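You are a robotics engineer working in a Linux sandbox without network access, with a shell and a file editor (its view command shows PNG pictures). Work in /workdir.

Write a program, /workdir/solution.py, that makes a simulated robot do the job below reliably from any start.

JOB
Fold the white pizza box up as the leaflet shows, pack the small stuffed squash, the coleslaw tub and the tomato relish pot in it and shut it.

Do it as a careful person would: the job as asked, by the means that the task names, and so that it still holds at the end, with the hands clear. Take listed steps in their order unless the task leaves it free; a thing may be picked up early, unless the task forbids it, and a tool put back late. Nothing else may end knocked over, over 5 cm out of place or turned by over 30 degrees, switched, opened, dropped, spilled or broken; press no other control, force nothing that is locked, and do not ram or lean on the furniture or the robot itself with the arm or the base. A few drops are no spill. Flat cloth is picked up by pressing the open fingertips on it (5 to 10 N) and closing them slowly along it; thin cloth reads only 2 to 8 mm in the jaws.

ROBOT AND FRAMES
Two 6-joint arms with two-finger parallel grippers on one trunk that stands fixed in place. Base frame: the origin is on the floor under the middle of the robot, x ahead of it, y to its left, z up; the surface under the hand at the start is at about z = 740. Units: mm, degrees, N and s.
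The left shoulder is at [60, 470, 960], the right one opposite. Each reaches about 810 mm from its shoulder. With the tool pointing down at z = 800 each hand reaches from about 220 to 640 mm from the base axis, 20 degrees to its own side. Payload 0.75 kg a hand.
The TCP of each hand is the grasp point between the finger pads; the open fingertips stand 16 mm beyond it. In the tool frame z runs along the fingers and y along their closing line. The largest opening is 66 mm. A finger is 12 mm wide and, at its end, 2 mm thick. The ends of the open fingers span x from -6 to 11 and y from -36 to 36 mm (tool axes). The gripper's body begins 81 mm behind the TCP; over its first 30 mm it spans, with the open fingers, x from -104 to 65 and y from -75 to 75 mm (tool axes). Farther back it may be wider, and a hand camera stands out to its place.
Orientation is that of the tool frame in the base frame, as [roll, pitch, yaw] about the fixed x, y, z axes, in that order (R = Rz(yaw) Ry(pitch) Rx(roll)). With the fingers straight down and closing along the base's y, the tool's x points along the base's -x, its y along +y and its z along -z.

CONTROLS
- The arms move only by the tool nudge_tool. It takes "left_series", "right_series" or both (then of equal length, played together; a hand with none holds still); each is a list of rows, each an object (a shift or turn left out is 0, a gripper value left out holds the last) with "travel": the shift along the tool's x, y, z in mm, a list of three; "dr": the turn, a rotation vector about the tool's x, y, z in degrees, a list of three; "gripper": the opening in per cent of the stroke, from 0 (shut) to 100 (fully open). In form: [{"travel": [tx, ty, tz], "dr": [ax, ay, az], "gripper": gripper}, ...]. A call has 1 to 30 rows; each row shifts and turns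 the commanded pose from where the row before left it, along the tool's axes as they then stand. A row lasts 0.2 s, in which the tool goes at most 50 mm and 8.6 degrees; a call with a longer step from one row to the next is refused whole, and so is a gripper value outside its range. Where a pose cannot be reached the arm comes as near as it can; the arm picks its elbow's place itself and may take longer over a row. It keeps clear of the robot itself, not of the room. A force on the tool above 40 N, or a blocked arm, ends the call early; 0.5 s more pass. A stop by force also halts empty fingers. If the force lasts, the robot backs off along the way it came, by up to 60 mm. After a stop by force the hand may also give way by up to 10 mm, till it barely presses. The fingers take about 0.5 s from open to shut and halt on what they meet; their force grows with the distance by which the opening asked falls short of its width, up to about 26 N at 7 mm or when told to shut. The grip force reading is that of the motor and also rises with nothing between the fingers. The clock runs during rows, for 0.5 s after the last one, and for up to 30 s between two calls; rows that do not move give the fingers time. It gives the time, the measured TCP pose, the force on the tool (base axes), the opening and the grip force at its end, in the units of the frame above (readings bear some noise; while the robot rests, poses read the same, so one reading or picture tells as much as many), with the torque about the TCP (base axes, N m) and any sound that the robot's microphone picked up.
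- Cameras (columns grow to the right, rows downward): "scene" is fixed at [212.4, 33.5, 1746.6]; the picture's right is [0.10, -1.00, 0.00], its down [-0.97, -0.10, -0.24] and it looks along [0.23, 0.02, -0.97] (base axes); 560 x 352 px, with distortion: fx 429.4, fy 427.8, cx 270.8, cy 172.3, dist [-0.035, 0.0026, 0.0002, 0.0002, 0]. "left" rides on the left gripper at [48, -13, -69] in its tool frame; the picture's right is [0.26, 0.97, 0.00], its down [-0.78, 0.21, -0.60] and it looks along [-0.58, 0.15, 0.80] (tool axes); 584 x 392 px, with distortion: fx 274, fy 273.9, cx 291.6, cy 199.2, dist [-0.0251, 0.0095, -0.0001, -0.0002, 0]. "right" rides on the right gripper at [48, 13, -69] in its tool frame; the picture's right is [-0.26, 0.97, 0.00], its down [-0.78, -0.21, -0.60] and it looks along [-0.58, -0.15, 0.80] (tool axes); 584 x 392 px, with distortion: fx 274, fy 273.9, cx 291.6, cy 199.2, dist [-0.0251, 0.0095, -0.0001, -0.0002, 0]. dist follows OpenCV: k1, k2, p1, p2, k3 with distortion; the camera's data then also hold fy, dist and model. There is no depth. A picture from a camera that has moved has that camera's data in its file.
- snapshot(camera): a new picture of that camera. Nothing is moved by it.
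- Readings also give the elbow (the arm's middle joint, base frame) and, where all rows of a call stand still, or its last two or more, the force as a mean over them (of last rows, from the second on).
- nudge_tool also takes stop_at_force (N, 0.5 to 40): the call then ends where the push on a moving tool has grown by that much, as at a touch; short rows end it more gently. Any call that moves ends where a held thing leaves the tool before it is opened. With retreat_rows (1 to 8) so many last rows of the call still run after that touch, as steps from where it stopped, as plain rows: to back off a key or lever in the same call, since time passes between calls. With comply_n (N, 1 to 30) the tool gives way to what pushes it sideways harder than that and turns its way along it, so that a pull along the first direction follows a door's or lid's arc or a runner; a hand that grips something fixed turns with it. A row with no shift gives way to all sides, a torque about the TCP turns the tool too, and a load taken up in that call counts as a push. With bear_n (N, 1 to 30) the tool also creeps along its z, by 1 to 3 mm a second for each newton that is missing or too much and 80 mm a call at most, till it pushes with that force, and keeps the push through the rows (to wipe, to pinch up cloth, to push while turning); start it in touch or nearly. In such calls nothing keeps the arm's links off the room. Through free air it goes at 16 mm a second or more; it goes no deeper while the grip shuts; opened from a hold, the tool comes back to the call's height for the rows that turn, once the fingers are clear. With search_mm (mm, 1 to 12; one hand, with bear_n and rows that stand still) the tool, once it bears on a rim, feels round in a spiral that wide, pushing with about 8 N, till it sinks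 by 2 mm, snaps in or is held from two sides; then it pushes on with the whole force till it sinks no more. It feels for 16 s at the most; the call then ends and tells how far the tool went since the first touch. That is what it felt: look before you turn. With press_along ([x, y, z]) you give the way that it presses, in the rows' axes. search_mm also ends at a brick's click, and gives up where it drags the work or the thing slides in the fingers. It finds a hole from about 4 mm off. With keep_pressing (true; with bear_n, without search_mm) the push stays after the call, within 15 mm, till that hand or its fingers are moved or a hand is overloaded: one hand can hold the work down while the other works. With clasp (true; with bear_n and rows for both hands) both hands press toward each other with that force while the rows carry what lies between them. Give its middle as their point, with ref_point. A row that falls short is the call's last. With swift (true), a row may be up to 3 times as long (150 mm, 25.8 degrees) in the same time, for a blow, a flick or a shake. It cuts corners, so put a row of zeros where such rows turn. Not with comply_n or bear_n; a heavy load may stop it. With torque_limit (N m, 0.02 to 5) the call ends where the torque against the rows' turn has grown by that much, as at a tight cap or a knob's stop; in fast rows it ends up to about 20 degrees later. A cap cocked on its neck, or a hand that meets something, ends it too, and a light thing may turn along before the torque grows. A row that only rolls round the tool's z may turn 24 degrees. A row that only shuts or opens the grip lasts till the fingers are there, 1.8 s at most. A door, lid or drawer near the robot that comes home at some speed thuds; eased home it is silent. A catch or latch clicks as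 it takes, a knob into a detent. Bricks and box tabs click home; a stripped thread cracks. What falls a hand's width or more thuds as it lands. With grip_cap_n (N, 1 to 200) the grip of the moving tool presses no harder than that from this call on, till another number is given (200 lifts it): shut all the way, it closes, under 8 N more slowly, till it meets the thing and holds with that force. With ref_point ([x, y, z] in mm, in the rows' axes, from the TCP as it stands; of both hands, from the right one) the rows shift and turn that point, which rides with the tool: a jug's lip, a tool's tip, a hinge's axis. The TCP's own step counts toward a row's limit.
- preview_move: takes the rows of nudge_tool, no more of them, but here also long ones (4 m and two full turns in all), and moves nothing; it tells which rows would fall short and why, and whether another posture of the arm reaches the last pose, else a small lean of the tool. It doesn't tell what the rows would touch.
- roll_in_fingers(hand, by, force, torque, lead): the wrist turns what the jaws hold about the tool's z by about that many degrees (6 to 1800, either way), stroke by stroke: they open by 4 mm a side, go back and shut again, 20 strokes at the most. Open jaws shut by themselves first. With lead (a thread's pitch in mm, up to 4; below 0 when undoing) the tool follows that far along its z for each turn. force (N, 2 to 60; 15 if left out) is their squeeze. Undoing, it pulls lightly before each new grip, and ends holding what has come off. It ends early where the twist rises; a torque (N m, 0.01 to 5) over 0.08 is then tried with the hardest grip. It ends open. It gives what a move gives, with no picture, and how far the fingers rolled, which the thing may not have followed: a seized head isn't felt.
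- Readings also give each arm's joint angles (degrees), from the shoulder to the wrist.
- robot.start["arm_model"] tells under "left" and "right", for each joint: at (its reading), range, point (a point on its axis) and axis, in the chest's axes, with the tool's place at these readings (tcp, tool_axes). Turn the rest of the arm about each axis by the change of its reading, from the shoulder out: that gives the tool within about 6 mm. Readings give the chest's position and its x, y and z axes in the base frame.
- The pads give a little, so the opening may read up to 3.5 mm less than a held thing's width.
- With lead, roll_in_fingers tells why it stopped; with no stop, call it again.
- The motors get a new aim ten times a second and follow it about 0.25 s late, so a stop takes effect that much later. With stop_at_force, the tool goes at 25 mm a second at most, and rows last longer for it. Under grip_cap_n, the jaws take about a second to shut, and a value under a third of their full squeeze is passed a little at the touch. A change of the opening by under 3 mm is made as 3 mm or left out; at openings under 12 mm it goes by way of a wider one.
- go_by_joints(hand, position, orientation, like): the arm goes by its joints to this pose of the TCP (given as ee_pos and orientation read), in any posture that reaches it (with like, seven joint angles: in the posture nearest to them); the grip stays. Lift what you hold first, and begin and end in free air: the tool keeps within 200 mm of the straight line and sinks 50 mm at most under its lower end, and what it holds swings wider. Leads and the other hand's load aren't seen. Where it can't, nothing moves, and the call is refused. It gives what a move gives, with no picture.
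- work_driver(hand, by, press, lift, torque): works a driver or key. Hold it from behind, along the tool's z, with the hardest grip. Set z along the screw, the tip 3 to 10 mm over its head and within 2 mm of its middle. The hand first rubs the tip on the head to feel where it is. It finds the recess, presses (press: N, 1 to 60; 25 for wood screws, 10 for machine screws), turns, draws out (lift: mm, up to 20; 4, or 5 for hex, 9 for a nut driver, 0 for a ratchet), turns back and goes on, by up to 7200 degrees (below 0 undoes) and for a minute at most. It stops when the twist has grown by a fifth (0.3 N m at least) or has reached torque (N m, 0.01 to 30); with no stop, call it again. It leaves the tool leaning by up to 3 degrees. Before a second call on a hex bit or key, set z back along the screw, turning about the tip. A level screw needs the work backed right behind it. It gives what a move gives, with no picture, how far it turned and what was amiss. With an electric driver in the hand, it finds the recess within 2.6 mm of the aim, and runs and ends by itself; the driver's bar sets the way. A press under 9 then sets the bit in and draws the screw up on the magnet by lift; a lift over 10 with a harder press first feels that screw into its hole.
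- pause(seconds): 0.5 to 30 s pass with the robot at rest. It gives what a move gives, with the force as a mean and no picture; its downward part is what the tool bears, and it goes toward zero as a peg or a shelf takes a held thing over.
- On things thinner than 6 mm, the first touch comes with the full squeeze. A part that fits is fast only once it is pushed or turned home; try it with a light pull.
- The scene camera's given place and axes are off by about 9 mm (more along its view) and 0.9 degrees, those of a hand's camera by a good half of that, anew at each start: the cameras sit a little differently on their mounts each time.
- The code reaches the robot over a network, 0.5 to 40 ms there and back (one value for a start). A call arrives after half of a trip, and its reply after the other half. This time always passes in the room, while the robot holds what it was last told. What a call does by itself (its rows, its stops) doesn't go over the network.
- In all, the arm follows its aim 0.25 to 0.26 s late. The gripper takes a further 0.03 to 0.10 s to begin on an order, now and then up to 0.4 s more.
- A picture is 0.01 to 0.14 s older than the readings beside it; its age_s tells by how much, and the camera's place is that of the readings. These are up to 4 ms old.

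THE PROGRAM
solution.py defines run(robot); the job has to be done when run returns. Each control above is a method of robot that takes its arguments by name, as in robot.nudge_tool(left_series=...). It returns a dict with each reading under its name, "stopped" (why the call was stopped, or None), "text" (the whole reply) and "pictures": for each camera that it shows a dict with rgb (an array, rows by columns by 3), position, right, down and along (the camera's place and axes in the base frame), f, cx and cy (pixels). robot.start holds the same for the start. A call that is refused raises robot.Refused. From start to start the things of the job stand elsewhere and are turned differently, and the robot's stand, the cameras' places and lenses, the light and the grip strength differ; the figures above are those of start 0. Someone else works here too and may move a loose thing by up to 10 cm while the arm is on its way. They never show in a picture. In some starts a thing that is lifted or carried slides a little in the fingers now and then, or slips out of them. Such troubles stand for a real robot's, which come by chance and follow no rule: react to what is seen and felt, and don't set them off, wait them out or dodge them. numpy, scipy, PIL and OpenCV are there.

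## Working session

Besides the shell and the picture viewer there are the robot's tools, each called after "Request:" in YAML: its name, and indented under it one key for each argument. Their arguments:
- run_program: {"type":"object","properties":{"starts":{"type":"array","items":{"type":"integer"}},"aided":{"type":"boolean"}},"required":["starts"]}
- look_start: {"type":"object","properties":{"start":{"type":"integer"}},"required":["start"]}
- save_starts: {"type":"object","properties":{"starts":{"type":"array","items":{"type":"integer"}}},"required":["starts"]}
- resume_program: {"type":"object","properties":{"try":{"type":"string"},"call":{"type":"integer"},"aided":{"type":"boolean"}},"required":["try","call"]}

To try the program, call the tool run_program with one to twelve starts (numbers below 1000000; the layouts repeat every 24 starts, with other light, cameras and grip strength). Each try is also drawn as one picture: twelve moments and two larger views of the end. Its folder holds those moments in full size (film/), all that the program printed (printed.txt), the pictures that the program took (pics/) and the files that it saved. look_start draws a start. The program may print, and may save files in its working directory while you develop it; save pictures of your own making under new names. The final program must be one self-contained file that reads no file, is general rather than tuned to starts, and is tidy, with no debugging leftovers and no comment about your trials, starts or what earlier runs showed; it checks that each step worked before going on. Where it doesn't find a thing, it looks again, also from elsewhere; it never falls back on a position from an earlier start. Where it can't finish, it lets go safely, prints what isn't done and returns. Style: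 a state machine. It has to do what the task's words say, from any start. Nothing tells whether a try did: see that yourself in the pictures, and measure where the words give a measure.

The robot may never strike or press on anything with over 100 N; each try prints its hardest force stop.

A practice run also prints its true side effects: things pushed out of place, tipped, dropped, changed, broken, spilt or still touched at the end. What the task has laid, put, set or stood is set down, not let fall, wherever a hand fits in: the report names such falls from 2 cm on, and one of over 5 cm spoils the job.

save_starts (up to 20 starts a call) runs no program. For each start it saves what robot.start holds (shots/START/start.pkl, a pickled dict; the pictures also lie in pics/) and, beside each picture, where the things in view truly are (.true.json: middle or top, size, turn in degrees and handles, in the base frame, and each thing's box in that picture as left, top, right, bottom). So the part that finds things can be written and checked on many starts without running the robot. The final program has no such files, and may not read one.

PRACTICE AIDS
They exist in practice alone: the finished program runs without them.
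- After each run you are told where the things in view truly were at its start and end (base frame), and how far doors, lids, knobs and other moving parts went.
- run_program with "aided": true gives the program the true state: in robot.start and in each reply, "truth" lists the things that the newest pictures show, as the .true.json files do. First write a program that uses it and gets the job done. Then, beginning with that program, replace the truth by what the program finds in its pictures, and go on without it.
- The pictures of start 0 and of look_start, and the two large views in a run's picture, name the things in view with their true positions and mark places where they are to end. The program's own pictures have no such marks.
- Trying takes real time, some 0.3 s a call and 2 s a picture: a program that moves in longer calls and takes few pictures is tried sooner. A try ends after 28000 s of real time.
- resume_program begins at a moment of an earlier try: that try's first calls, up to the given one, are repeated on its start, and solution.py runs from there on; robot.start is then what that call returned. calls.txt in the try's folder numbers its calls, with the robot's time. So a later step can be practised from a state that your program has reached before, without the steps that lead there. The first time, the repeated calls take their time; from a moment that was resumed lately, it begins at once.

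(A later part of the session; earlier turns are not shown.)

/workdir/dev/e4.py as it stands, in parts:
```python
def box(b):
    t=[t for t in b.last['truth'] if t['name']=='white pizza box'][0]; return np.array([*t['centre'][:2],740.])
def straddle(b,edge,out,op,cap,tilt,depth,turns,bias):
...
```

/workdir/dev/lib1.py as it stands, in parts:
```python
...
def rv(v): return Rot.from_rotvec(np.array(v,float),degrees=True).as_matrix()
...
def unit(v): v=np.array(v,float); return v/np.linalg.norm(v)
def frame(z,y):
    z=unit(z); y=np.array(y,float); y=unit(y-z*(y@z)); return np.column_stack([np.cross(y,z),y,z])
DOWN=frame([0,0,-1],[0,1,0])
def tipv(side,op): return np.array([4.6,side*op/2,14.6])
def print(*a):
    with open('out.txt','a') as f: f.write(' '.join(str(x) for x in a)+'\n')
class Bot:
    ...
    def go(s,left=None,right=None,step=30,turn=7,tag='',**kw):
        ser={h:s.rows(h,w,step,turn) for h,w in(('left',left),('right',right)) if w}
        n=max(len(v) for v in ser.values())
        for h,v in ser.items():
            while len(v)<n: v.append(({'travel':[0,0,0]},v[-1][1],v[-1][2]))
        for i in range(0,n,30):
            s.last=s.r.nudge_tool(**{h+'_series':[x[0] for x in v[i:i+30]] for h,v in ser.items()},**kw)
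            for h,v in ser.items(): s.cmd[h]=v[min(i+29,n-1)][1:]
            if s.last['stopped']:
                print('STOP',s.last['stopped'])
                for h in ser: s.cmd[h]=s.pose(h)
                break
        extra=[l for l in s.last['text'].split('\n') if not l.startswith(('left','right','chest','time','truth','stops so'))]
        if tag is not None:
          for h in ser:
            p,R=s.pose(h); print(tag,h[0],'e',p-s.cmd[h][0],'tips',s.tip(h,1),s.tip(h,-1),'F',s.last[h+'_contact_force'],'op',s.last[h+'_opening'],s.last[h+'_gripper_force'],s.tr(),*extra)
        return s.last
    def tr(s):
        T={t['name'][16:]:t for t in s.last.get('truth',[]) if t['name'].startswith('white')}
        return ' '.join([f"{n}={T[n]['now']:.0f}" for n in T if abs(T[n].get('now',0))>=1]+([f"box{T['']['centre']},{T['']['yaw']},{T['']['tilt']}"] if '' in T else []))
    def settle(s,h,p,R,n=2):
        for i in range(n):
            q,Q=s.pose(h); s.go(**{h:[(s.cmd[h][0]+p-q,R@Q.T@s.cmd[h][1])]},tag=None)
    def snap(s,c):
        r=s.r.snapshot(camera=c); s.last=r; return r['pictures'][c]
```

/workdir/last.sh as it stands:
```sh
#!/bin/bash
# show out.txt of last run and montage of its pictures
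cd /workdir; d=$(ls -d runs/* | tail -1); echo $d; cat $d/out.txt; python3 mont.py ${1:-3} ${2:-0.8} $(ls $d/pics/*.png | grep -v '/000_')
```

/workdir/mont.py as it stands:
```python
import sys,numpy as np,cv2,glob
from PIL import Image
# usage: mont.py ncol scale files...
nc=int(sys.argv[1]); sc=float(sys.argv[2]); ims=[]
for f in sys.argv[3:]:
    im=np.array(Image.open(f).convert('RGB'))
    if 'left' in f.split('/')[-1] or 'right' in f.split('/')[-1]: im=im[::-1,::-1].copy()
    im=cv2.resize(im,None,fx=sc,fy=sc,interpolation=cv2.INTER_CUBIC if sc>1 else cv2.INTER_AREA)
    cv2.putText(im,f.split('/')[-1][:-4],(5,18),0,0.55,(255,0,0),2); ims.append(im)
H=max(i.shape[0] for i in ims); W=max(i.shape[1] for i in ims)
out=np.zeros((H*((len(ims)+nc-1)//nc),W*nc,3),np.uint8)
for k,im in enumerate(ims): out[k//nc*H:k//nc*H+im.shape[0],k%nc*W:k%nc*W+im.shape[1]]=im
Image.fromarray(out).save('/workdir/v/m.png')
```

```bash
cd /workdir; ./last.sh
```

```text
runs/009_start12
down r e [2.6 5.5 6.9] tips [ 421.7 -445.8  742.8] [ 421.7 -505.8  740.2] F [-5.8, 0.1, 16.4] op 60.1 0.2 box[422.0, -164.0, 741.0],-180.0,0
bias r e [ 0.4 -9.1  6.1] tips [ 422.1 -445.5  742.7] [ 422.1 -504.4  740.5] F [-9.1, -6.9, 19.7] op 58.9 0.1 box[422.0, -164.0, 741.0],-180.0,0
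shut r e [ 1.5 -6.   6.1] tips [ 423.2 -444.   742.7] [ 423.1 -499.7  740.6] F [-6.4, -4.8, 18.1] op 55.8 8.8 box[423.0, -162.0, 741.0],-180.0,0
turn2 r e [ 2.1 -5.9  6.1] tips [ 423.8 -443.8  742.8] [ 423.7 -499.6  742.4] F [-7.5, -4.9, 19.9] op 55.8 8.8 lid flap=3 box[423.0, -162.0, 741.0],-180.0,0
turn2 r e [ 2.3 -5.9  6.2] tips [ 424.  -443.9  742.9] [ 423.9 -499.6  744.6] F [-6.3, -4.4, 19.9] op 55.8 8.3 lid flap=6 box[423.0, -162.0, 741.0],-180.0,0
turn2 r e [ 2.6 -5.7  6.6] tips [ 424.3 -443.6  743.2] [ 424.2 -499.3  746.9] F [-6.3, -4.8, 19.0] op 55.8 7.7 lid flap=9 box[423.0, -162.0, 741.0],-180.0,0
turn3 r e [ 2.9 -5.4  6.5] tips [ 424.6 -443.5  743.2] [ 424.6 -498.5  749.6] F [-6.3, -5.2, 22.0] op 55.4 8.5 lid flap=13 box[423.0, -162.0, 741.0],-180.0,0
turn3 r e [ 3.3 -5.1  6.8] tips [ 424.9 -443.5  743.4] [ 425.  -497.7  752.9] F [-4.7, -5.4, 16.3] op 55.0 9.4 lid flap=17 box[423.0, -162.0, 741.0],-180.0,0
turn6 r e [ 3.8 -4.4  7.3] tips [ 425.5 -443.   744.1] [ 425.5 -495.2  758.7] F [-4.8, -3.9, 15.3] op 54.2 8.4 lid flap=25 box[423.0, -162.0, 741.0],-180.0,0
turn6 r e [ 4.3 -3.5  7.5] tips [ 426.1 -442.9  744.6] [ 426.  -492.   764.3] F [-4.8, -3.3, 18.1] op 53.0 8.1 lid flap=34 box[423.0, -162.0, 742.0],-180.0,0
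turn6 r e [ 5.  -6.8  6.5] tips [ 426.9 -448.9  745.2] [ 426.4 -489.9  767. ] F [-1.5, -5.8, 12.1] op 46.4 5.0 lid flap=38 box[423.0, -162.0, 742.0],-180.0,0
turn10 r e [-1.8  2.7 -0.2] tips [ 419.9 -454.   750.9] [ 419.8 -460.5  755.9] F [-2.7, -2.5, 0.7] op 8.2 0.1 lid flap=14 box[422.0, -157.0, 742.0],180.0,0
open r e [ 0.7 -0.4  0.2] tips [ 422.1 -447.5  745.7] [ 422.4 -493.6  782.3] F [0.9, -0.2, 8.4] op 58.9 0.1 lid flap=14 box[424.0, -156.0, 742.0],180.0,0
up r e [ 0.4  1.8 -6.5] tips [ 421.9 -444.4  798.7] [ 422.  -492.1  835.8] F [3.3, 0.4, -2.2] op 60.5 0.0 lid flap=14 box[424.0, -156.0, 742.0],180.0,0
lid flap=14 box[424.0, -156.0, 742.0],180.0,0
down r e [-0.7  6.2  4.2] tips [ 506.3 -385.4  742.8] [ 567.1 -385.   740.6] F [-3.8, -0.1, 6.7] op 60.8 1.2 lid flap=14 box[424.0, -156.0, 742.0],180.0,0
bias r e [5.  0.  7.2] tips [ 506.5 -385.4  742.7] [ 567.2 -385.   741.1] F [2.3, -1.4, 14.2] op 60.8 1.2 lid flap=14 box[424.0, -156.0, 742.0],180.0,0
shut r e [7.1 0.6 8.2] tips [ 522.2 -384.5  743.1] [ 556.1 -384.6  742.7] F [3.6, 0.3, 8.9] op 33.9 13.0 left lid wing=3 lid flap=14 box[421.0, -155.0, 742.0],179.0,0
turn2 r e [7.2 0.7 8.1] tips [ 522.2 -384.5  743.1] [ 556.1 -384.6  743.6] F [2.9, -0.5, 12.9] op 33.9 12.4 left lid wing=5 lid flap=14 box[421.0, -155.0, 742.0],179.0,0
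turn2 r e [7.5 1.  8.5] tips [ 522.5 -384.1  743.5] [ 556.4 -384.2  745.2] F [3.1, -0.2, 13.6] op 33.9 12.7 left lid wing=6 lid flap=14 box[421.0, -155.0, 742.0],179.0,0
turn2 r e [3.5 2.4 6.9] tips [ 531.2 -382.8  743. ] [ 539.4 -382.8  743.6] F [-2.9, -1.2, 10.3] op 8.2 1.6 lid flap=14 box[425.0, -156.0, 742.0],-180.0,0
open r e [-2.5  2.1 -0.6] tips [ 504.1 -383.2  743.8] [ 564.1 -383.1  747.8] F [-4.5, -0.5, -0.2] op 60.1 0.0 lid flap=14 box[419.0, -150.0, 742.0],177.0,0
up r e [ -6.4   1.1 -14.6] tips [ 499.8 -384.3  790.5] [ 559.9 -384.1  793.1] F [-0.5, 0.2, -2.7] op 60.1 0.0 lid flap=14 box[419.0, -150.0, 742.0],177.0,0
lid flap=14 box[419.0, -150.0, 742.0],177.0,0
```

```bash
cd /workdir
cp dev/e4.py dev/e5.py; python3 - <<'E'
s=open('dev/e5.py').read()
s=s[:s.index('def run')]+'''
def lean(d,t):
    d=unit([d[0],d[1],0]); t=np.radians(t); return frame(d*np.sin(t)+[0,0,-np.cos(t)],np.cross([0,0,1],d))
def run(robot):
    b=Bot(robot)
    b.go(right=[([380,-250,950],rv([0,20,0])@DOWN)],left=[([330,200,900],DOWN)],tag=None); b.snap('right')
    straddle(b,box(b)+[150.1,-30,0],[1,0,0],66,9,2.5,6,[3,6,6,6,3],8)
    b.go(right=[(b.cmd['right'][0]+[8,0,0],None,66),(b.cmd['right'][0]+[8,0,60],None,66)],tag='open',grip_cap_n=200)
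    b.last=robot.pause(seconds=2); print(b.tr())
    C=box(b)
    R=lean([360,-580],50); p=C+[-20,55,2.8]-R@tipv(0,0)
    b.go(left=[(p+[0,60,90],R,0),(p+[0,0,15],R,0)],tag='L'); b.settle('left',p+[0,0,8],R,1)
    b.go(left=[(b.cmd['left'][0]+[0,0,-16],None)],step=4,tag='Lpress')
    def P(r,a,R): 
        a=np.radians(a); return (C+[101.5+r*np.cos(a),-45,1.4+r*np.sin(a)]-R@tipv(0,0),R,0)
    R=rv([0,8,0])@frame([0,0,-1],[-1,0,0])
    b.go(right=[P(90,45,R),P(62,12,R)],tag='R'); b.settle('right',P(56,3,R)[0],R,1)
    off=b.cmd['right'][0]-P(56,3,R)[0]
    def Q(r,a): p=P(r,a,R); return (p[0]+off*.5,R,0)
    b.go(right=[Q(50,3),Q(46,10),Q(42,25)],step=4,tag='under')
    for a in [45,60,75,90,105,120,140]:
        b.go(right=[Q(38,x) for x in range(max(30,a-45),a+1,5)],step=8,tag='to%d'%a)
        if a in(90,140): b.snap('scene'); b.snap('left')
        b.go(right=[Q(38,x) for x in range(a,max(10,a-70),-10)],step=10,tag='back')
    b.go(right=[Q(70,30),Q(120,60)],tag='away')
    for k in range(3): b.last=robot.pause(seconds=5); print(b.tr())
    b.go(left=[(b.cmd['left'][0]+[0,0,60],None)],right=[(None,None,66)],tag='Lup'); b.snap('right')
'''
open('dev/e5.py','w').write(s)
E
cat dev/lib1.py dev/e5.py > solution.py
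```

```text
(no output)
```

Request:
run_program:
  starts: [12]
  aided: true

```text
start 12: the program ran to its end; ended at 84 s after 43 calls; force stops 0; side effects: none; picture: runs/010_start12/film.png
truly, at the start (base frame, mm): white pizza box middle [422.0, -164.0, 741.0], turned -180.0 degrees; small stuffed squash middle [593.0, 152.0, 768.0], turned -86.0 degrees; white pizza box inside top [422.0, -165.0, 743.0], turned -180.0 degrees; coleslaw tub middle [473.0, 145.0, 769.0], turned -86.0 degrees; tomato relish pot middle [396.0, 140.0, 765.0], turned -86.0 degrees; cherry cheese board middle [518.0, 147.0, 745.0], turned -86.0 degrees; white pizza box right side middle [296.0, -164.0, 741.0], turned to -0.0 degrees (shut 90.0, open 0.0); white pizza box back wall middle [422.0, -275.0, 741.0], turned to -0.0 degrees (shut 90.0, open 0.0); white pizza box front wall middle [422.0, -53.0, 741.0], turned to -0.0 degrees (shut 90.0, open 0.0); white pizza box right back ear middle [296.0, -275.0, 741.0], turned to 0.0 degrees (shut 90.0, open 0.0); white pizza box right front ear middle [296.0, -52.0, 741.0], turned to -0.0 degrees (shut 90.0, open 0.0); white pizza box wall top middle [421.0, -25.0, 741.0], turned to -0.0 degrees (shut 90.0, open 0.0); white pizza box left side middle [548.0, -163.0, 741.0], turned to 0.0 degrees (shut 90.0, open 0.0); white pizza box inner wall middle [421.0, 3.0, 741.0], turned to -0.0 degrees (shut 90.0, open 0.0); white pizza box left back ear middle [548.0, -274.0, 741.0], turned to 0.0 degrees (shut 90.0, open 0.0); white pizza box left front ear middle [548.0, -51.0, 741.0], turned to -0.0 degrees (shut 90.0, open 0.0)
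truly, at the end (base frame, mm): white pizza box middle [420.0, -165.0, 741.0], turned -180.0 degrees; small stuffed squash middle [593.0, 152.0, 768.0], turned -86.0 degrees; white pizza box inside top [420.0, -167.0, 743.0], turned -180.0 degrees; coleslaw tub middle [473.0, 145.0, 769.0], turned -86.0 degrees; tomato relish pot middle [396.0, 140.0, 765.0], turned -86.0 degrees; white pizza box front wall middle [420.0, -54.0, 742.0], turned to 0.1 degrees (shut 90.0, open 0.0); white pizza box wall top middle [420.0, -26.0, 742.0], turned to -0.0 degrees (shut 90.0, open 0.0); white pizza box inner wall middle [420.0, 1.0, 742.0], turned to -0.0 degrees (shut 90.0, open 0.0); white pizza box right front ear middle [294.0, -53.0, 742.0], turned to 0.1 degrees (shut 90.0, open 0.0); white pizza box right side middle [294.0, -165.0, 742.0], turned to 0.0 degrees (shut 90.0, open 0.0); white pizza box left front ear middle [546.0, -52.0, 742.0], turned to 0.1 degrees (shut 90.0, open 0.0); white pizza box left side middle [547.0, -165.0, 742.0], turned to 0.1 degrees (shut 90.0, open 0.0); white pizza box back wall middle [421.0, -276.0, 742.0], turned to 0.1 degrees (shut 90.0, open 0.0); white pizza box left back ear middle [547.0, -276.0, 742.0], turned to 0.1 degrees (shut 90.0, open 0.0); white pizza box right back ear middle [295.0, -276.0, 742.0], turned to 0.1 degrees (shut 90.0, open 0.0); pizza box leaflet middle [759.0, -271.0, 873.0], turned -90.0 degrees
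truly, parts that move: white pizza box right side turns from 90 (shut) to 0 (open) degrees: -0 at the start, -0 to -0 on the way, 0 at the end; white pizza box back wall turns from 90 (shut) to 0 (open) degrees: -0 at the start, -0 to 0.1 on the way, 0.1 at the end; white pizza box front wall turns from 90 (shut) to 0 (open) degrees: -0 at the start, -0 to 0.1 on the way, 0.1 at the end; white pizza box right back ear turns from 90 (shut) to 0 (open) degrees: 0 at the start, 0 to 0.1 on the way, 0.1 at the end; white pizza box right front ear turns from 90 (shut) to 0 (open) degrees: -0 at the start, -0 to 0.1 on the way, 0.1 at the end; white pizza box wall top turns from 90 (shut) to 0 (open) degrees: -0 at the start, -0 to -0 on the way, -0 at the end; white pizza box left side turns from 90 (shut) to 0 (open) degrees: 0 at the start, 0 to 11.4 on the way, 0.1 at the end; white pizza box inner wall turns from 90 (shut) to 0 (open) degrees: -0 at the start, -0 to -0 on the way, -0 at the end
```

```bash
cd /workdir; ./last.sh
```

```text
runs/010_start12
down r e [2.4 4.6 7.2] tips [ 511.6 -193.1  742.5] [ 577.4 -193.1  740.3] F [1.6, 0.5, 4.0] op 65.9 0.0 box[422.0, -164.0, 741.0],-180.0,0
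bias r e [ 7.8 -0.1  6.1] tips [ 511.6 -193.1  742.4] [ 577.1 -193.2  740.5] F [7.5, 2.8, 7.7] op 65.5 0.1 box[422.0, -164.0, 741.0],-180.0,0
shut r e [6.4 0.2 6.2] tips [ 512.7 -192.7  742.5] [ 573.2 -192.9  740.6] F [3.2, 1.7, 6.8] op 60.5 7.2 box[422.0, -164.0, 741.0],-180.0,0
turn3 r e [6.4 0.3 6.3] tips [ 512.7 -192.7  742.5] [ 573.2 -192.8  744. ] F [5.5, 2.6, 9.6] op 60.5 9.0 left side=4 box[422.0, -164.0, 741.0],-180.0,0
turn6 r e [6.1 0.8 6.5] tips [ 512.6 -192.3  742.9] [ 572.2 -192.3  750.3] F [4.4, 1.1, 9.6] op 60.1 8.6 left side=11 box[422.0, -164.0, 741.0],-180.0,0
turn6 r e [2.9 2.5 5.4] tips [ 518.3 -190.6  744. ] [ 558.9 -190.5  753.3] F [1.0, -0.4, 1.0] op 41.7 0.2 box[427.0, -162.0, 741.0],-180.0,0
turn6 r e [ 0.5  3.8 -0.1] tips [ 528.5 -189.3  743.9] [ 541.8 -189.3  748.3] F [1.4, 1.4, 2.3] op 14.0 0.5 box[433.0, -162.0, 741.0],180.0,0
open r e [ -4.5  -1.8 -13.2] tips [ 506.4 -195.3  783.2] [ 569.3 -195.1  802.9] F [1.0, -0.5, -2.5] op 65.9 0.1 box[420.0, -164.0, 742.0],-180.0,0
box[420.0, -164.0, 742.0],-180.0,0
L l e [-0.4 70.1 76.2] tips [399.7 -38.4 833.8] [399.7 -38.4 833.8] F [-1.4, 4.0, 2.3] op 0.0 18.2 box[420.0, -164.0, 742.0],-180.0,0
Lpress l e [ 3.7 70.8 93.8] tips [ 403.9 -108.4  752.4] [ 403.9 -108.4  752.4] F [-2.7, 3.4, 2.1] op 0.0 17.7 box[420.0, -165.0, 741.0],-180.0,0
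R r e [-2.6  1.8 52.2] tips [ 580.3 -207.2  806.4] [ 580.3 -207.2  806.4] F [-5.0, -1.8, 1.3] op 0.0 17.1 box[420.0, -165.0, 741.0],-180.0,0
under r e [-6.6 -0.5 77.5] tips [ 555.3 -210.4  810.4] [ 555.3 -210.4  810.4] F [9.8, 4.4, -1.3] op 0.0 17.2 box[420.0, -165.0, 741.0],-180.0,0
to45 r e [-7.4 -0.3 77.5] tips [ 543.3 -210.2  819.6] [ 543.3 -210.2  819.6] F [8.1, 4.5, -1.1] op 0.0 16.6 box[420.0, -165.0, 741.0],-180.0,0
back r e [-7.1  3.6 92.2] tips [ 553.6 -206.2  817.2] [ 553.6 -206.2  817.2] F [-7.4, -3.5, -0.4] op 0.0 16.8 box[420.0, -165.0, 741.0],-180.0,0
to60 r e [-7.  -0.7 76.2] tips [ 535.8 -210.6  824.3] [ 535.8 -210.6  824.3] F [8.3, 5.2, -0.9] op 0.0 17.2 box[420.0, -165.0, 741.0],-180.0,0
back r e [-6.9  3.4 90.2] tips [ 552.8 -206.4  818.4] [ 552.8 -206.4  818.4] F [-7.2, -3.0, 0.4] op 0.0 16.9 box[420.0, -165.0, 741.0],-180.0,0
to75 r e [-6.9 -0.1 75.6] tips [ 526.8 -210.   827.5] [ 526.8 -210.   827.5] F [8.0, 3.8, -1.5] op 0.0 16.4 box[420.0, -165.0, 741.0],-180.0,0
back r e [-6.4  3.2 91.2] tips [ 554.3 -206.6  816.2] [ 554.3 -206.6  816.2] F [-7.8, -3.0, -0.1] op 0.0 17.4 box[420.0, -165.0, 741.0],-180.0,0
to90 r e [-7.8  0.5 76.2] tips [ 516.  -209.4  829.4] [ 516.  -209.4  829.4] F [6.9, 4.2, -0.7] op 0.0 16.8 box[420.0, -165.0, 741.0],-180.0,0
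back r e [-7.3  1.6 91.5] tips [ 549.6 -208.2  825.7] [ 549.6 -208.2  825.7] F [-6.3, -3.8, 0.3] op 0.0 17.3 box[420.0, -165.0, 741.0],-180.0,0
to105 r e [-7.3 -0.7 76.1] tips [ 506.7 -210.6  828. ] [ 506.7 -210.6  828. ] F [7.3, 3.3, -0.5] op 0.0 16.6 box[420.0, -165.0, 741.0],-180.0,0
back r e [-7.3  1.6 91. ] tips [ 543.7 -208.2  833.1] [ 543.7 -208.2  833.1] F [-7.0, -3.9, -0.2] op 0.0 17.0 box[420.0, -165.0, 741.0],-180.0,0
to120 r e [-6.7 -0.7 75.4] tips [ 498.1 -210.6  823.5] [ 498.1 -210.6  823.5] F [7.1, 3.6, -1.3] op 0.0 17.2 box[420.0, -165.0, 741.0],-180.0,0
back r e [-9.1  1.3 89.5] tips [ 533.9 -208.5  837.6] [ 533.9 -208.5  837.6] F [-6.7, -2.9, -0.1] op 0.0 16.1 box[420.0, -165.0, 741.0],-180.0,0
to140 r e [-6.  -1.  75.1] tips [ 488.7 -210.9  814.7] [ 488.7 -210.9  814.7] F [5.1, 3.4, -1.7] op 0.0 16.3 box[420.0, -165.0, 741.0],-180.0,0
back r e [-8.6  1.  88.3] tips [ 522.1 -208.8  840.9] [ 522.1 -208.8  840.9] F [-5.9, -4.0, 0.2] op 0.0 16.9 box[420.0, -165.0, 741.0],-180.0,0
away r e [-12.5  -0.4  82.4] tips [ 571.5 -210.2  901.5] [ 571.5 -210.2  901.5] F [-4.0, -2.1, -0.2] op 0.0 17.1 box[420.0, -165.0, 741.0],-180.0,0
box[420.0, -165.0, 741.0],-180.0,0
box[420.0, -165.0, 741.0],-180.0,0
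box[420.0, -165.0, 741.0],-180.0,0
Lup l e [ 2.  69.6 76.3] tips [ 402.2 -109.3  794.8] [ 402.2 -109.3  794.8] F [2.3, -5.8, -4.2] op 0.0 18.3 box[420.0, -165.0, 741.0],-180.0,0
Lup r e [-12.7  -0.3  82.8] tips [ 538.6 -210.   903.6] [ 604.  -210.2  900.2] F [-1.4, -1.3, 0.4] op 65.5 0.1 box[420.0, -165.0, 741.0],-180.0,0
```

```bash
cd /workdir; python3 mont.py 2 1 runs/010_start12/pics/0[1-9]*_scene.png runs/010_start12/film/0[45]*.png; sed -n 10,24p runs/010_start12/calls.txt
```

```text
10 18.7 s nudge_tool
11 20.1 s nudge_tool
12 21.2 s nudge_tool
13 23.7 s pause
14 26.5 s nudge_tool
15 28.2 s nudge_tool
16 28.9 s nudge_tool
17 30.3 s nudge_tool
18 31.3 s nudge_tool
19 34.4 s nudge_tool
20 35.8 s nudge_tool
21 37.1 s nudge_tool
22 39.2 s nudge_tool
23 40.9 s nudge_tool
24 43.4 s nudge_tool
```

View /workdir/v/m.png

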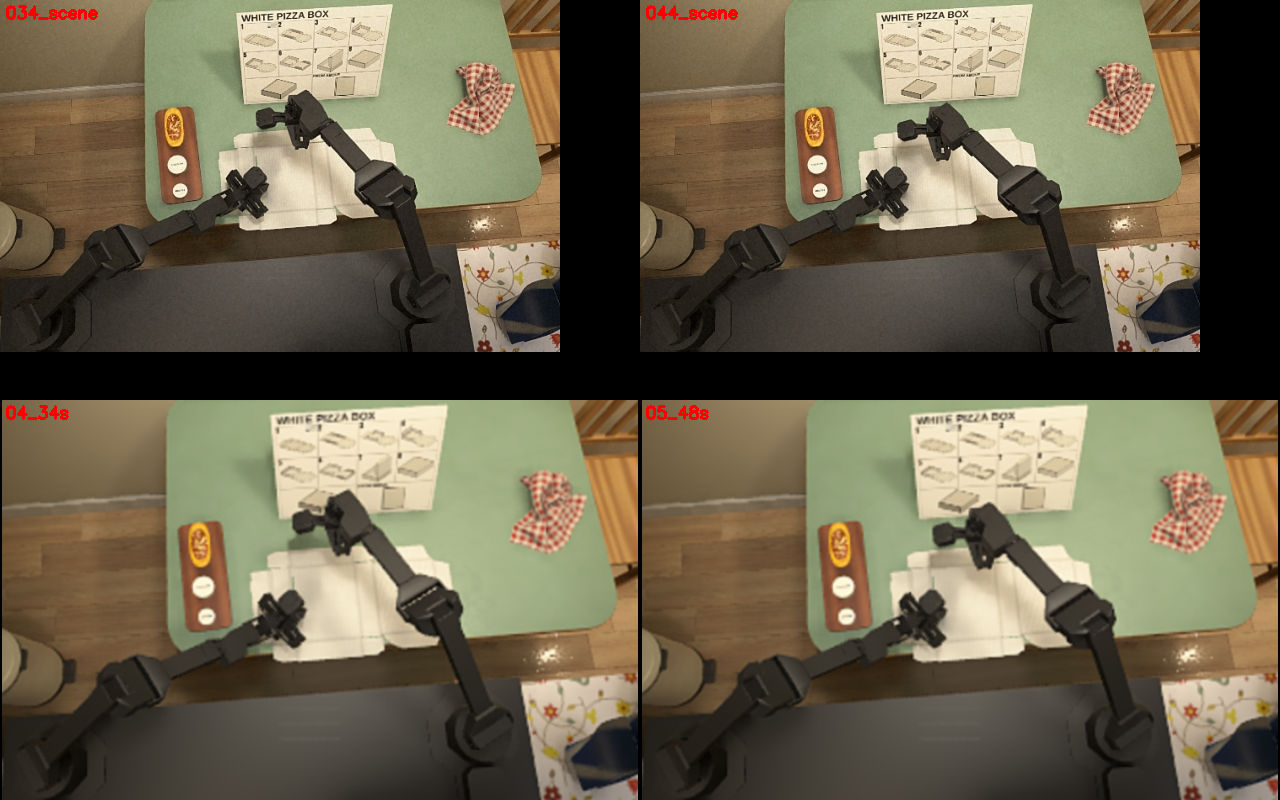

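```bash
cd /workdir; python3 - <<'E'
s=open('dev/lib1.py').read()
s=s.replace("""        extra=[l for l in s.last['text'].split('\\n') if not l.startswith(('left','right','chest','time','truth','stops so'))]""",
"""        extra=[l for l in s.last['text'].split('\\n') if not l.startswith(('left_','right_','chest','time','truth','stops so')) and 'joints allow' not in l]
        if extra and tag is None: print(*extra)""")
open('dev/lib1.py','w').write(s)
s=open('dev/e5.py').read()
a=s.index("    b.go(right=[([380,-250,950]"); c=s.index("    C=box(b)")
s=s[:a]+s[c:]
s=s[:s.index("    off=b.cmd")]
open('dev/e6.py','w').write(s)
E
cat dev/lib1.py dev/e6.py > solution.py
```

```text
(no output)
```

Request:
resume_program:
  try: "runs/010_start12"
  call: 13
  aided: true

```text
start 12: the program ran to its end; ended at 32 s after 5 calls; force stops 0; side effects: supper box is still touched; picture: runs/011_start12/film.png
truly, at the start (base frame, mm): white pizza box middle [422.0, -164.0, 741.0], turned -180.0 degrees; small stuffed squash middle [593.0, 152.0, 768.0], turned -86.0 degrees; white pizza box inside top [422.0, -165.0, 743.0], turned -180.0 degrees; coleslaw tub middle [473.0, 145.0, 769.0], turned -86.0 degrees; tomato relish pot middle [396.0, 140.0, 765.0], turned -86.0 degrees; cherry cheese board middle [518.0, 147.0, 745.0], turned -86.0 degrees; white pizza box right side middle [296.0, -164.0, 741.0], turned to -0.0 degrees (shut 90.0, open 0.0); white pizza box back wall middle [422.0, -275.0, 741.0], turned to -0.0 degrees (shut 90.0, open 0.0); white pizza box front wall middle [422.0, -53.0, 741.0], turned to -0.0 degrees (shut 90.0, open 0.0); white pizza box right back ear middle [296.0, -275.0, 741.0], turned to 0.0 degrees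 (shut 90.0, open 0.0); white pizza box right front ear middle [296.0, -52.0, 741.0], turned to -0.0 degrees (shut 90.0, open 0.0); white pizza box wall top middle [421.0, -25.0, 741.0], turned to -0.0 degrees (shut 90.0, open 0.0); white pizza box left side middle [548.0, -163.0, 741.0], turned to 0.0 degrees (shut 90.0, open 0.0); white pizza box inner wall middle [421.0, 3.0, 741.0], turned to -0.0 degrees (shut 90.0, open 0.0); white pizza box left back ear middle [548.0, -274.0, 741.0], turned to 0.0 degrees (shut 90.0, open 0.0); white pizza box left front ear middle [548.0, -51.0, 741.0], turned to -0.0 degrees (shut 90.0, open 0.0)
truly, at the end (base frame, mm): white pizza box middle [421.0, -165.0, 741.0], turned -180.0 degrees; small stuffed squash middle [593.0, 152.0, 768.0], turned -86.0 degrees; white pizza box inside top [421.0, -167.0, 743.0], turned -180.0 degrees; coleslaw tub middle [473.0, 145.0, 769.0], turned -86.0 degrees; tomato relish pot middle [396.0, 140.0, 765.0], turned -86.0 degrees; white pizza box front wall middle [420.0, -54.0, 742.0], turned to 0.1 degrees (shut 90.0, open 0.0); white pizza box left side middle [547.0, -165.0, 742.0], turned to 0.1 degrees (shut 90.0, open 0.0); white pizza box wall top middle [420.0, -26.0, 742.0], turned to -0.0 degrees (shut 90.0, open 0.0); white pizza box left back ear middle [547.0, -276.0, 742.0], turned to 0.1 degrees (shut 90.0, open 0.0); white pizza box right side middle [294.0, -165.0, 741.0], turned to 0.0 degrees (shut 90.0, open 0.0); white pizza box inner wall middle [420.0, 1.0, 742.0], turned to -0.0 degrees (shut 90.0, open 0.0); white pizza box right front ear middle [294.0, -53.0, 742.0], turned to 0.1 degrees (shut 90.0, open 0.0); white pizza box left front ear middle [546.0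, -52.0, 742.0], turned to 0.2 degrees (shut 90.0, open 0.0); white pizza box back wall middle [421.0, -276.0, 742.0], turned to 0.1 degrees (shut 90.0, open 0.0); pizza box leaflet middle [759.0, -271.0, 873.0], turned -90.0 degrees; white pizza box right back ear middle [295.0, -276.0, 742.0], turned to 0.1 degrees (shut 90.0, open 0.0)
truly, parts that move: white pizza box right side turns from 90 (shut) to 0 (open) degrees: -0 at the start, -0 to -0 on the way, 0 at the end; white pizza box back wall turns from 90 (shut) to 0 (open) degrees: -0 at the start, -0 to 0.1 on the way, 0.1 at the end; white pizza box front wall turns from 90 (shut) to 0 (open) degrees: -0 at the start, -0 to 0.1 on the way, 0.1 at the end; white pizza box right back ear turns from 90 (shut) to 0 (open) degrees: 0 at the start, 0 to 0.1 on the way, 0.1 at the end; white pizza box right front ear turns from 90 (shut) to 0 (open) degrees: -0 at the start, -0 to 0.1 on the way, 0.1 at the end; white pizza box wall top turns from 90 (shut) to 0 (open) degrees: -0 at the start, -0 to -0 on the way, -0 at the end; white pizza box left side turns from 90 (shut) to 0 (open) degrees: 0 at the start, 0 to 11.4 on the way, 0.1 at the end; white pizza box inner wall turns from 90 (shut) to 0 (open) degrees: -0 at the start, -0 to -0 on the way, -0 at the end
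```

```bash
cd /workdir; d=$(ls -d runs/* | tail -1); cat $d/out.txt
```

```text
L l e [ 0.9 71.6 80.3] tips [401.1 -37.  837.9] [401.1 -37.  837.9] F [-1.6, 2.5, 1.9] op 0.0 18.4 box[420.0, -164.0, 742.0],-180.0,0 left hand out of reach, approached as far as the arm can: row 11 (row 11: the arm can't take that pose from this posture; short by 8.0 mm and 2.0 degrees)
Lpress l e [ 5.4 64.6 97.3] tips [ 404.4 -116.5  752.1] [ 404.4 -116.5  752.1] F [-1.0, 1.6, 9.7] op 0.0 18.0 box[421.0, -165.0, 741.0],-180.0,0
R r e [ 0.6  5.4 63.9] tips [ 583.9 -203.4  818. ] [ 583.9 -203.4  818. ] F [-3.5, -2.4, 0.7] op 0.0 17.2 box[421.0, -165.0, 741.0],-180.0,0 right hand out of reach, approached as far as the arm can: row 4 (row 4: joint 2 at its end (1 is at the shoulder); short by 7.0 mm and 3.0 degrees)
right hand out of reach, approached as far as the arm can: row 2 (row 2: joint 2 at its end (1 is at the shoulder); short by 24.0 mm and 2.0 degrees)
```

```bash
cd /workdir
python3 - <<'E'
s=open('dev/lib1.py').read()
s=s.replace("            if s.last['stopped']:\n","            if s.last['stopped'] or 'out of reach' in s.last['text']:\n")
open('dev/lib1.py','w').write(s)
s=open('dev/e5.py').read()
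s=s.replace("box(b)+[150.1,-30,0],[1,0,0],66,9,2.5,6,[3,6,6,6,3],8","box(b)+[-150.1,-30,0],[-1,0,0],66,9,3.5,6,[3,6,6,6,3],8")
s=s.replace("+[8,0,0],None,66),(b.cmd['right'][0]+[8,0,60]","+[-8,0,0],None,66),(b.cmd['right'][0]+[-8,0,60]")
s=s.replace("R=lean([360,-580],50); p=C+[-20,55,2.8]","R=lean([360,-580],35); p=C+[20,65,2.8]").replace("p+[0,60,90]","p+[0,20,70]")
s=s.replace("[101.5+r*np.cos(a),-45","[-101.5-r*np.cos(a),-55").replace("R=rv([0,8,0])@frame([0,0,-1],[-1,0,0])","R=rv([15,0,0])@rv([0,-20,0])@frame([0,0,-1],[1,0,0])")
s=s.replace("b.go(right=[([380,-250,950]","b.go(right=[([380,-200,950]")
open('dev/e5.py','w').write(s)
E
cat dev/lib1.py dev/e5.py > solution.py
```

```text
(no output)
```

Request:
run_program:
  starts: [12]
  aided: true

```text
start 12: the program ran to its end; ended at 83 s after 44 calls; force stops 0; side effects: none; picture: runs/012_start12/film.png
truly, at the start (base frame, mm): white pizza box middle [422.0, -164.0, 741.0], turned -180.0 degrees; small stuffed squash middle [593.0, 152.0, 768.0], turned -86.0 degrees; white pizza box inside top [422.0, -165.0, 743.0], turned -180.0 degrees; coleslaw tub middle [473.0, 145.0, 769.0], turned -86.0 degrees; tomato relish pot middle [396.0, 140.0, 765.0], turned -86.0 degrees; cherry cheese board middle [518.0, 147.0, 745.0], turned -86.0 degrees; white pizza box right side middle [296.0, -164.0, 741.0], turned to -0.0 degrees (shut 90.0, open 0.0); white pizza box back wall middle [422.0, -275.0, 741.0], turned to -0.0 degrees (shut 90.0, open 0.0); white pizza box front wall middle [422.0, -53.0, 741.0], turned to -0.0 degrees (shut 90.0, open 0.0); white pizza box right back ear middle [296.0, -275.0, 741.0], turned to 0.0 degrees (shut 90.0, open 0.0); white pizza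 box right front ear middle [296.0, -52.0, 741.0], turned to -0.0 degrees (shut 90.0, open 0.0); white pizza box wall top middle [421.0, -25.0, 741.0], turned to -0.0 degrees (shut 90.0, open 0.0); white pizza box left side middle [548.0, -163.0, 741.0], turned to 0.0 degrees (shut 90.0, open 0.0); white pizza box inner wall middle [421.0, 3.0, 741.0], turned to -0.0 degrees (shut 90.0, open 0.0); white pizza box left back ear middle [548.0, -274.0, 741.0], turned to 0.0 degrees (shut 90.0, open 0.0); white pizza box left front ear middle [548.0, -51.0, 741.0], turned to -0.0 degrees (shut 90.0, open 0.0)
truly, at the end (base frame, mm): white pizza box middle [437.0, -162.0, 742.0], turned 180.0 degrees; small stuffed squash middle [593.0, 152.0, 768.0], turned -86.0 degrees; white pizza box inside top [437.0, -163.0, 743.0], turned 180.0 degrees; coleslaw tub middle [473.0, 145.0, 769.0], turned -86.0 degrees; tomato relish pot middle [396.0, 140.0, 765.0], turned -86.0 degrees; white pizza box front wall middle [438.0, -50.0, 742.0], turned to 0.3 degrees (shut 90.0, open 0.0); white pizza box wall top middle [438.0, -23.0, 742.0], turned to -0.0 degrees (shut 90.0, open 0.0); white pizza box inner wall middle [438.0, 5.0, 742.0], turned to -0.0 degrees (shut 90.0, open 0.0); white pizza box left front ear middle [564.0, -50.0, 742.0], turned to 0.0 degrees (shut 90.0, open 0.0); white pizza box left side middle [564.0, -162.0, 742.0], turned to 0.1 degrees (shut 90.0, open 0.0); white pizza box right front ear middle [312.0, -49.0, 744.0], turned to -0.0 degrees (shut 90.0, open 0.0); white pizza box right back ear middle [311.0, -272.0, 744.0], turned to 0.1 degrees (shut 90.0, open 0.0); white pizza box right side middle [311.0, -161.0, 744.0], turned to 6.5 degrees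 (shut 90.0, open 0.0); white pizza box back wall middle [437.0, -273.0, 742.0], turned to -0.0 degrees (shut 90.0, open 0.0); white pizza box right lid wing middle [321.0, -382.0, 742.0], turned to 0.0 degrees (shut 90.0, open 0.0); white pizza box left back ear middle [563.0, -273.0, 742.0], turned to 0.0 degrees (shut 90.0, open 0.0)
truly, parts that move: white pizza box right side turns from 90 (shut) to 0 (open) degrees: -0 at the start, -0 to 19.5 on the way, 6.5 at the end; white pizza box back wall turns from 90 (shut) to 0 (open) degrees: -0 at the start, -0 to 0.1 on the way, -0 at the end; white pizza box front wall turns from 90 (shut) to 0 (open) degrees: -0 at the start, -0 to 0.3 on the way, 0.3 at the end; white pizza box right back ear turns from 90 (shut) to 0 (open) degrees: 0 at the start, 0 to 0.1 on the way, 0.1 at the end; white pizza box right front ear turns from 90 (shut) to 0 (open) degrees: -0 at the start, -0 to -0 on the way, -0 at the end; white pizza box wall top turns from 90 (shut) to 0 (open) degrees: -0 at the start, -0 to -0 on the way, -0 at the end; white pizza box left side turns from 90 (shut) to 0 (open) degrees: 0 at the start, 0 to 0.1 on the way, 0.1 at the end; white pizza box inner wall turns from 90 (shut) to 0 (open) degrees: -0 at the start, -0 to -0 on the way, -0 at the end
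```

```bash
cd /workdir; ./last.sh | sed 's/\] \[[^]]*\] F/] F/'
```

```text
runs/012_start12
down r e [4.1 4.5 7.7] tips [ 335.  -194.   742.9] F [-2.9, -1.1, 9.6] op 65.5 0.1 box[422.0, -164.0, 741.0],-180.0,0
bias r e [-1.1  3.6  6.1] tips [ 341.6 -190.5  742.8] F [-7.0, -5.4, 12.8] op 65.1 0.1 box[428.0, -161.0, 741.0],-180.0,0
shut r e [0.3 4.1 6.3] tips [ 341.9 -190.   742.9] F [-5.4, -3.2, 9.9] op 62.8 8.6 box[429.0, -160.0, 741.0],-180.0,0
turn3 r e [0.8 3.9 6.2] tips [ 342.4 -190.2  742.9] F [-4.9, -3.9, 10.2] op 62.8 8.6 right side=4 box[429.0, -160.0, 741.0],-180.0,0
turn6 r e [1.1 3.3 5.8] tips [ 342.6 -190.9  742.6] F [-6.2, -4.0, 10.6] op 62.4 7.5 right side=12 box[429.0, -160.0, 741.0],-180.0,0
turn6 r e [1.3 2.9 5.7] tips [ 341.8 -191.   742.6] F [-5.4, -3.2, 9.3] op 60.5 5.7 right side=20 box[429.0, -160.0, 741.0],-180.0,0
turn6 r e [-0.1  2.7  3.8] tips [ 333.9 -191.1  742.6] F [-1.9, -1.0, 3.0] op 47.2 0.0 right side=6 box[430.0, -160.0, 741.0],-180.0,0
turn3 r e [0.3 1.3 2.3] tips [ 324.8 -192.7  745.2] F [-2.1, -3.2, 1.1] op 26.5 0.1 right side=6 box[429.0, -160.0, 741.0],-180.0,0
open r e [-0.3  0.8 -6. ] tips [ 334.1 -193.1  789.7] F [1.4, 1.5, -1.2] op 65.5 0.1 right side=6 box[435.0, -158.0, 741.0],180.0,0
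right side=6 box[435.0, -158.0, 741.0],180.0,0
L l e [0.1 2.1 1.4] tips [455.2 -90.8 759.2] F [-4.3, 4.8, 1.7] op 0.0 18.1 right side=6 box[435.0, -158.0, 741.0],180.0,0
Lpress l e [ 5.2 -4.2 16.9] tips [460.3 -99.6 750.4] F [-5.8, 7.8, 12.2] op 0.0 18.2 right side=6 box[439.0, -164.0, 741.0],180.0,0
STOP None
R r e [0. 0. 0.] tips [ 277.4 -209.8  803.7] F [0.6, 0.4, 1.2] op 0.0 18.1 right side=6 box[439.0, -164.0, 741.0],179.0,0 right hand out of reach, approached as far as the arm can: row 8 (row 8: joint 6 at its end (1 is at the shoulder); short by 18.0 mm and 1.0 degrees)
STOP None
right hand out of reach, approached as far as the arm can: row 1 (row 1: joint 6 at its end (1 is at the shoulder); short by 22.0 mm and 1.0 degrees)
STOP None
under r e [0. 0. 0.] tips [ 278.  -210.9  793.1] F [0.0, 0.3, 0.8] op 0.0 17.7 right side=6 box[439.0, -164.0, 741.0],179.0,0 right hand out of reach, approached as far as the arm can: row 2 (row 2: joint 6 at its end (1 is at the shoulder); short by 5.0 mm and 1.0 degrees)
to45 r e [-5.  -3.2 -5.8] tips [ 301.7 -215.   788.2] F [-0.6, -1.3, -1.7] op 0.0 18.5 right side=6 box[439.0, -164.0, 741.0],179.0,0
STOP None
back r e [0. 0. 0.] tips [ 302.9 -213.9  788.8] F [-1.2, -0.9, 1.2] op 0.0 17.9 right side=6 box[439.0, -164.0, 741.0],179.0,0 right hand out of reach, approached as far as the arm can: row 3 (row 3: joint 6 at its end (1 is at the shoulder); short by 9.0 mm and 0.0 degrees)
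to60 r e [-2.9 -3.1 -5.8] tips [ 311.6 -214.9  794.2] F [0.0, 0.0, -2.5] op 0.0 18.6 right side=6 box[439.0, -164.0, 741.0],179.0,0
back r e [5.4 2.  6.5] tips [ 303.4 -209.5  786.8] F [0.1, 0.8, 1.3] op 0.0 18.4 right side=6 box[439.0, -164.0, 741.0],179.0,0
to75 r e [-2.5 -3.6 -5.9] tips [ 321.1 -215.3  797.9] F [0.1, -1.6, -1.9] op 0.0 18.5 right side=6 box[439.0, -165.0, 741.0],179.0,0
back r e [5.7 1.5 6.7] tips [ 302.6 -210.   783.9] F [-0.8, 1.5, 1.9] op 0.0 18.0 right side=6 box[439.0, -165.0, 741.0],179.0,0
to90 r e [-0.7 -1.3  0.1] tips [ 332.9 -212.9  805.3] F [-2.1, -2.1, 0.3] op 0.0 18.3 right side=6 box[439.0, -165.0, 741.0],179.0,0
back r e [2.9 1.7 4.6] tips [ 303.8 -209.8  790.9] F [0.6, 0.8, 1.2] op 0.0 18.6 right side=6 box[439.0, -165.0, 741.0],179.0,0
to105 r e [-1.4 -1.   0.3] tips [ 342.  -212.6  804.2] F [-2.6, -1.4, 0.0] op 0.0 18.0 right side=6 box[439.0, -165.0, 741.0],179.0,0
back r e [3.3 0.1 0.4] tips [ 310.1 -211.5  794.5] F [1.7, 1.8, 0.1] op 0.0 18.6 right side=6 box[439.0, -165.0, 741.0],179.0,0
to120 r e [-1.9 -2.  -0.5] tips [ 350.6 -213.6  799.6] F [-2.3, -2.4, 1.7] op 0.0 18.0 right side=6 box[439.0, -165.0, 741.0],179.0,0
back r e [ 2.5 -0.4 -3.5] tips [ 317.1 -212.1  796.6] F [2.3, 2.0, -1.3] op 0.0 18.6 right side=6 box[439.0, -165.0, 741.0],179.0,0
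to140 r e [-2.4 -2.1 -0.7] tips [ 360.2 -213.7  790.9] F [-2.2, -1.5, 1.1] op 0.0 17.9 right side=6 box[439.0, -165.0, 741.0],179.0,0
back r e [ 2.1 -0.9 -3.7] tips [ 329.1 -212.6  800.9] F [3.0, 2.6, -2.6] op 0.0 18.6 right side=6 box[439.0, -165.0, 741.0],179.0,0
away r e [-0.8 -3.3 -5.3] tips [ 272.7 -215.   865.7] F [-0.2, -0.2, -2.4] op 0.0 18.2 right side=6 box[439.0, -165.0, 741.0],179.0,0
right side=6 box[440.0, -165.0, 741.0],179.0,0
right side=6 box[440.0, -165.0, 741.0],179.0,0
right side=6 box[440.0, -165.0, 741.0],179.0,0
Lup l e [  0.4   2.3 -16. ] tips [455.1 -92.6 777.3] F [5.0, -7.7, -1.6] op 0.0 17.5 right side=6 box[437.0, -162.0, 742.0],180.0,0
Lup r e [-0.2 -1.  -2. ] tips [ 304.6 -215.4  879.2] F [0.2, 0.8, -1.8] op 65.9 0.0 right side=6 box[437.0, -162.0, 742.0],180.0,0
```

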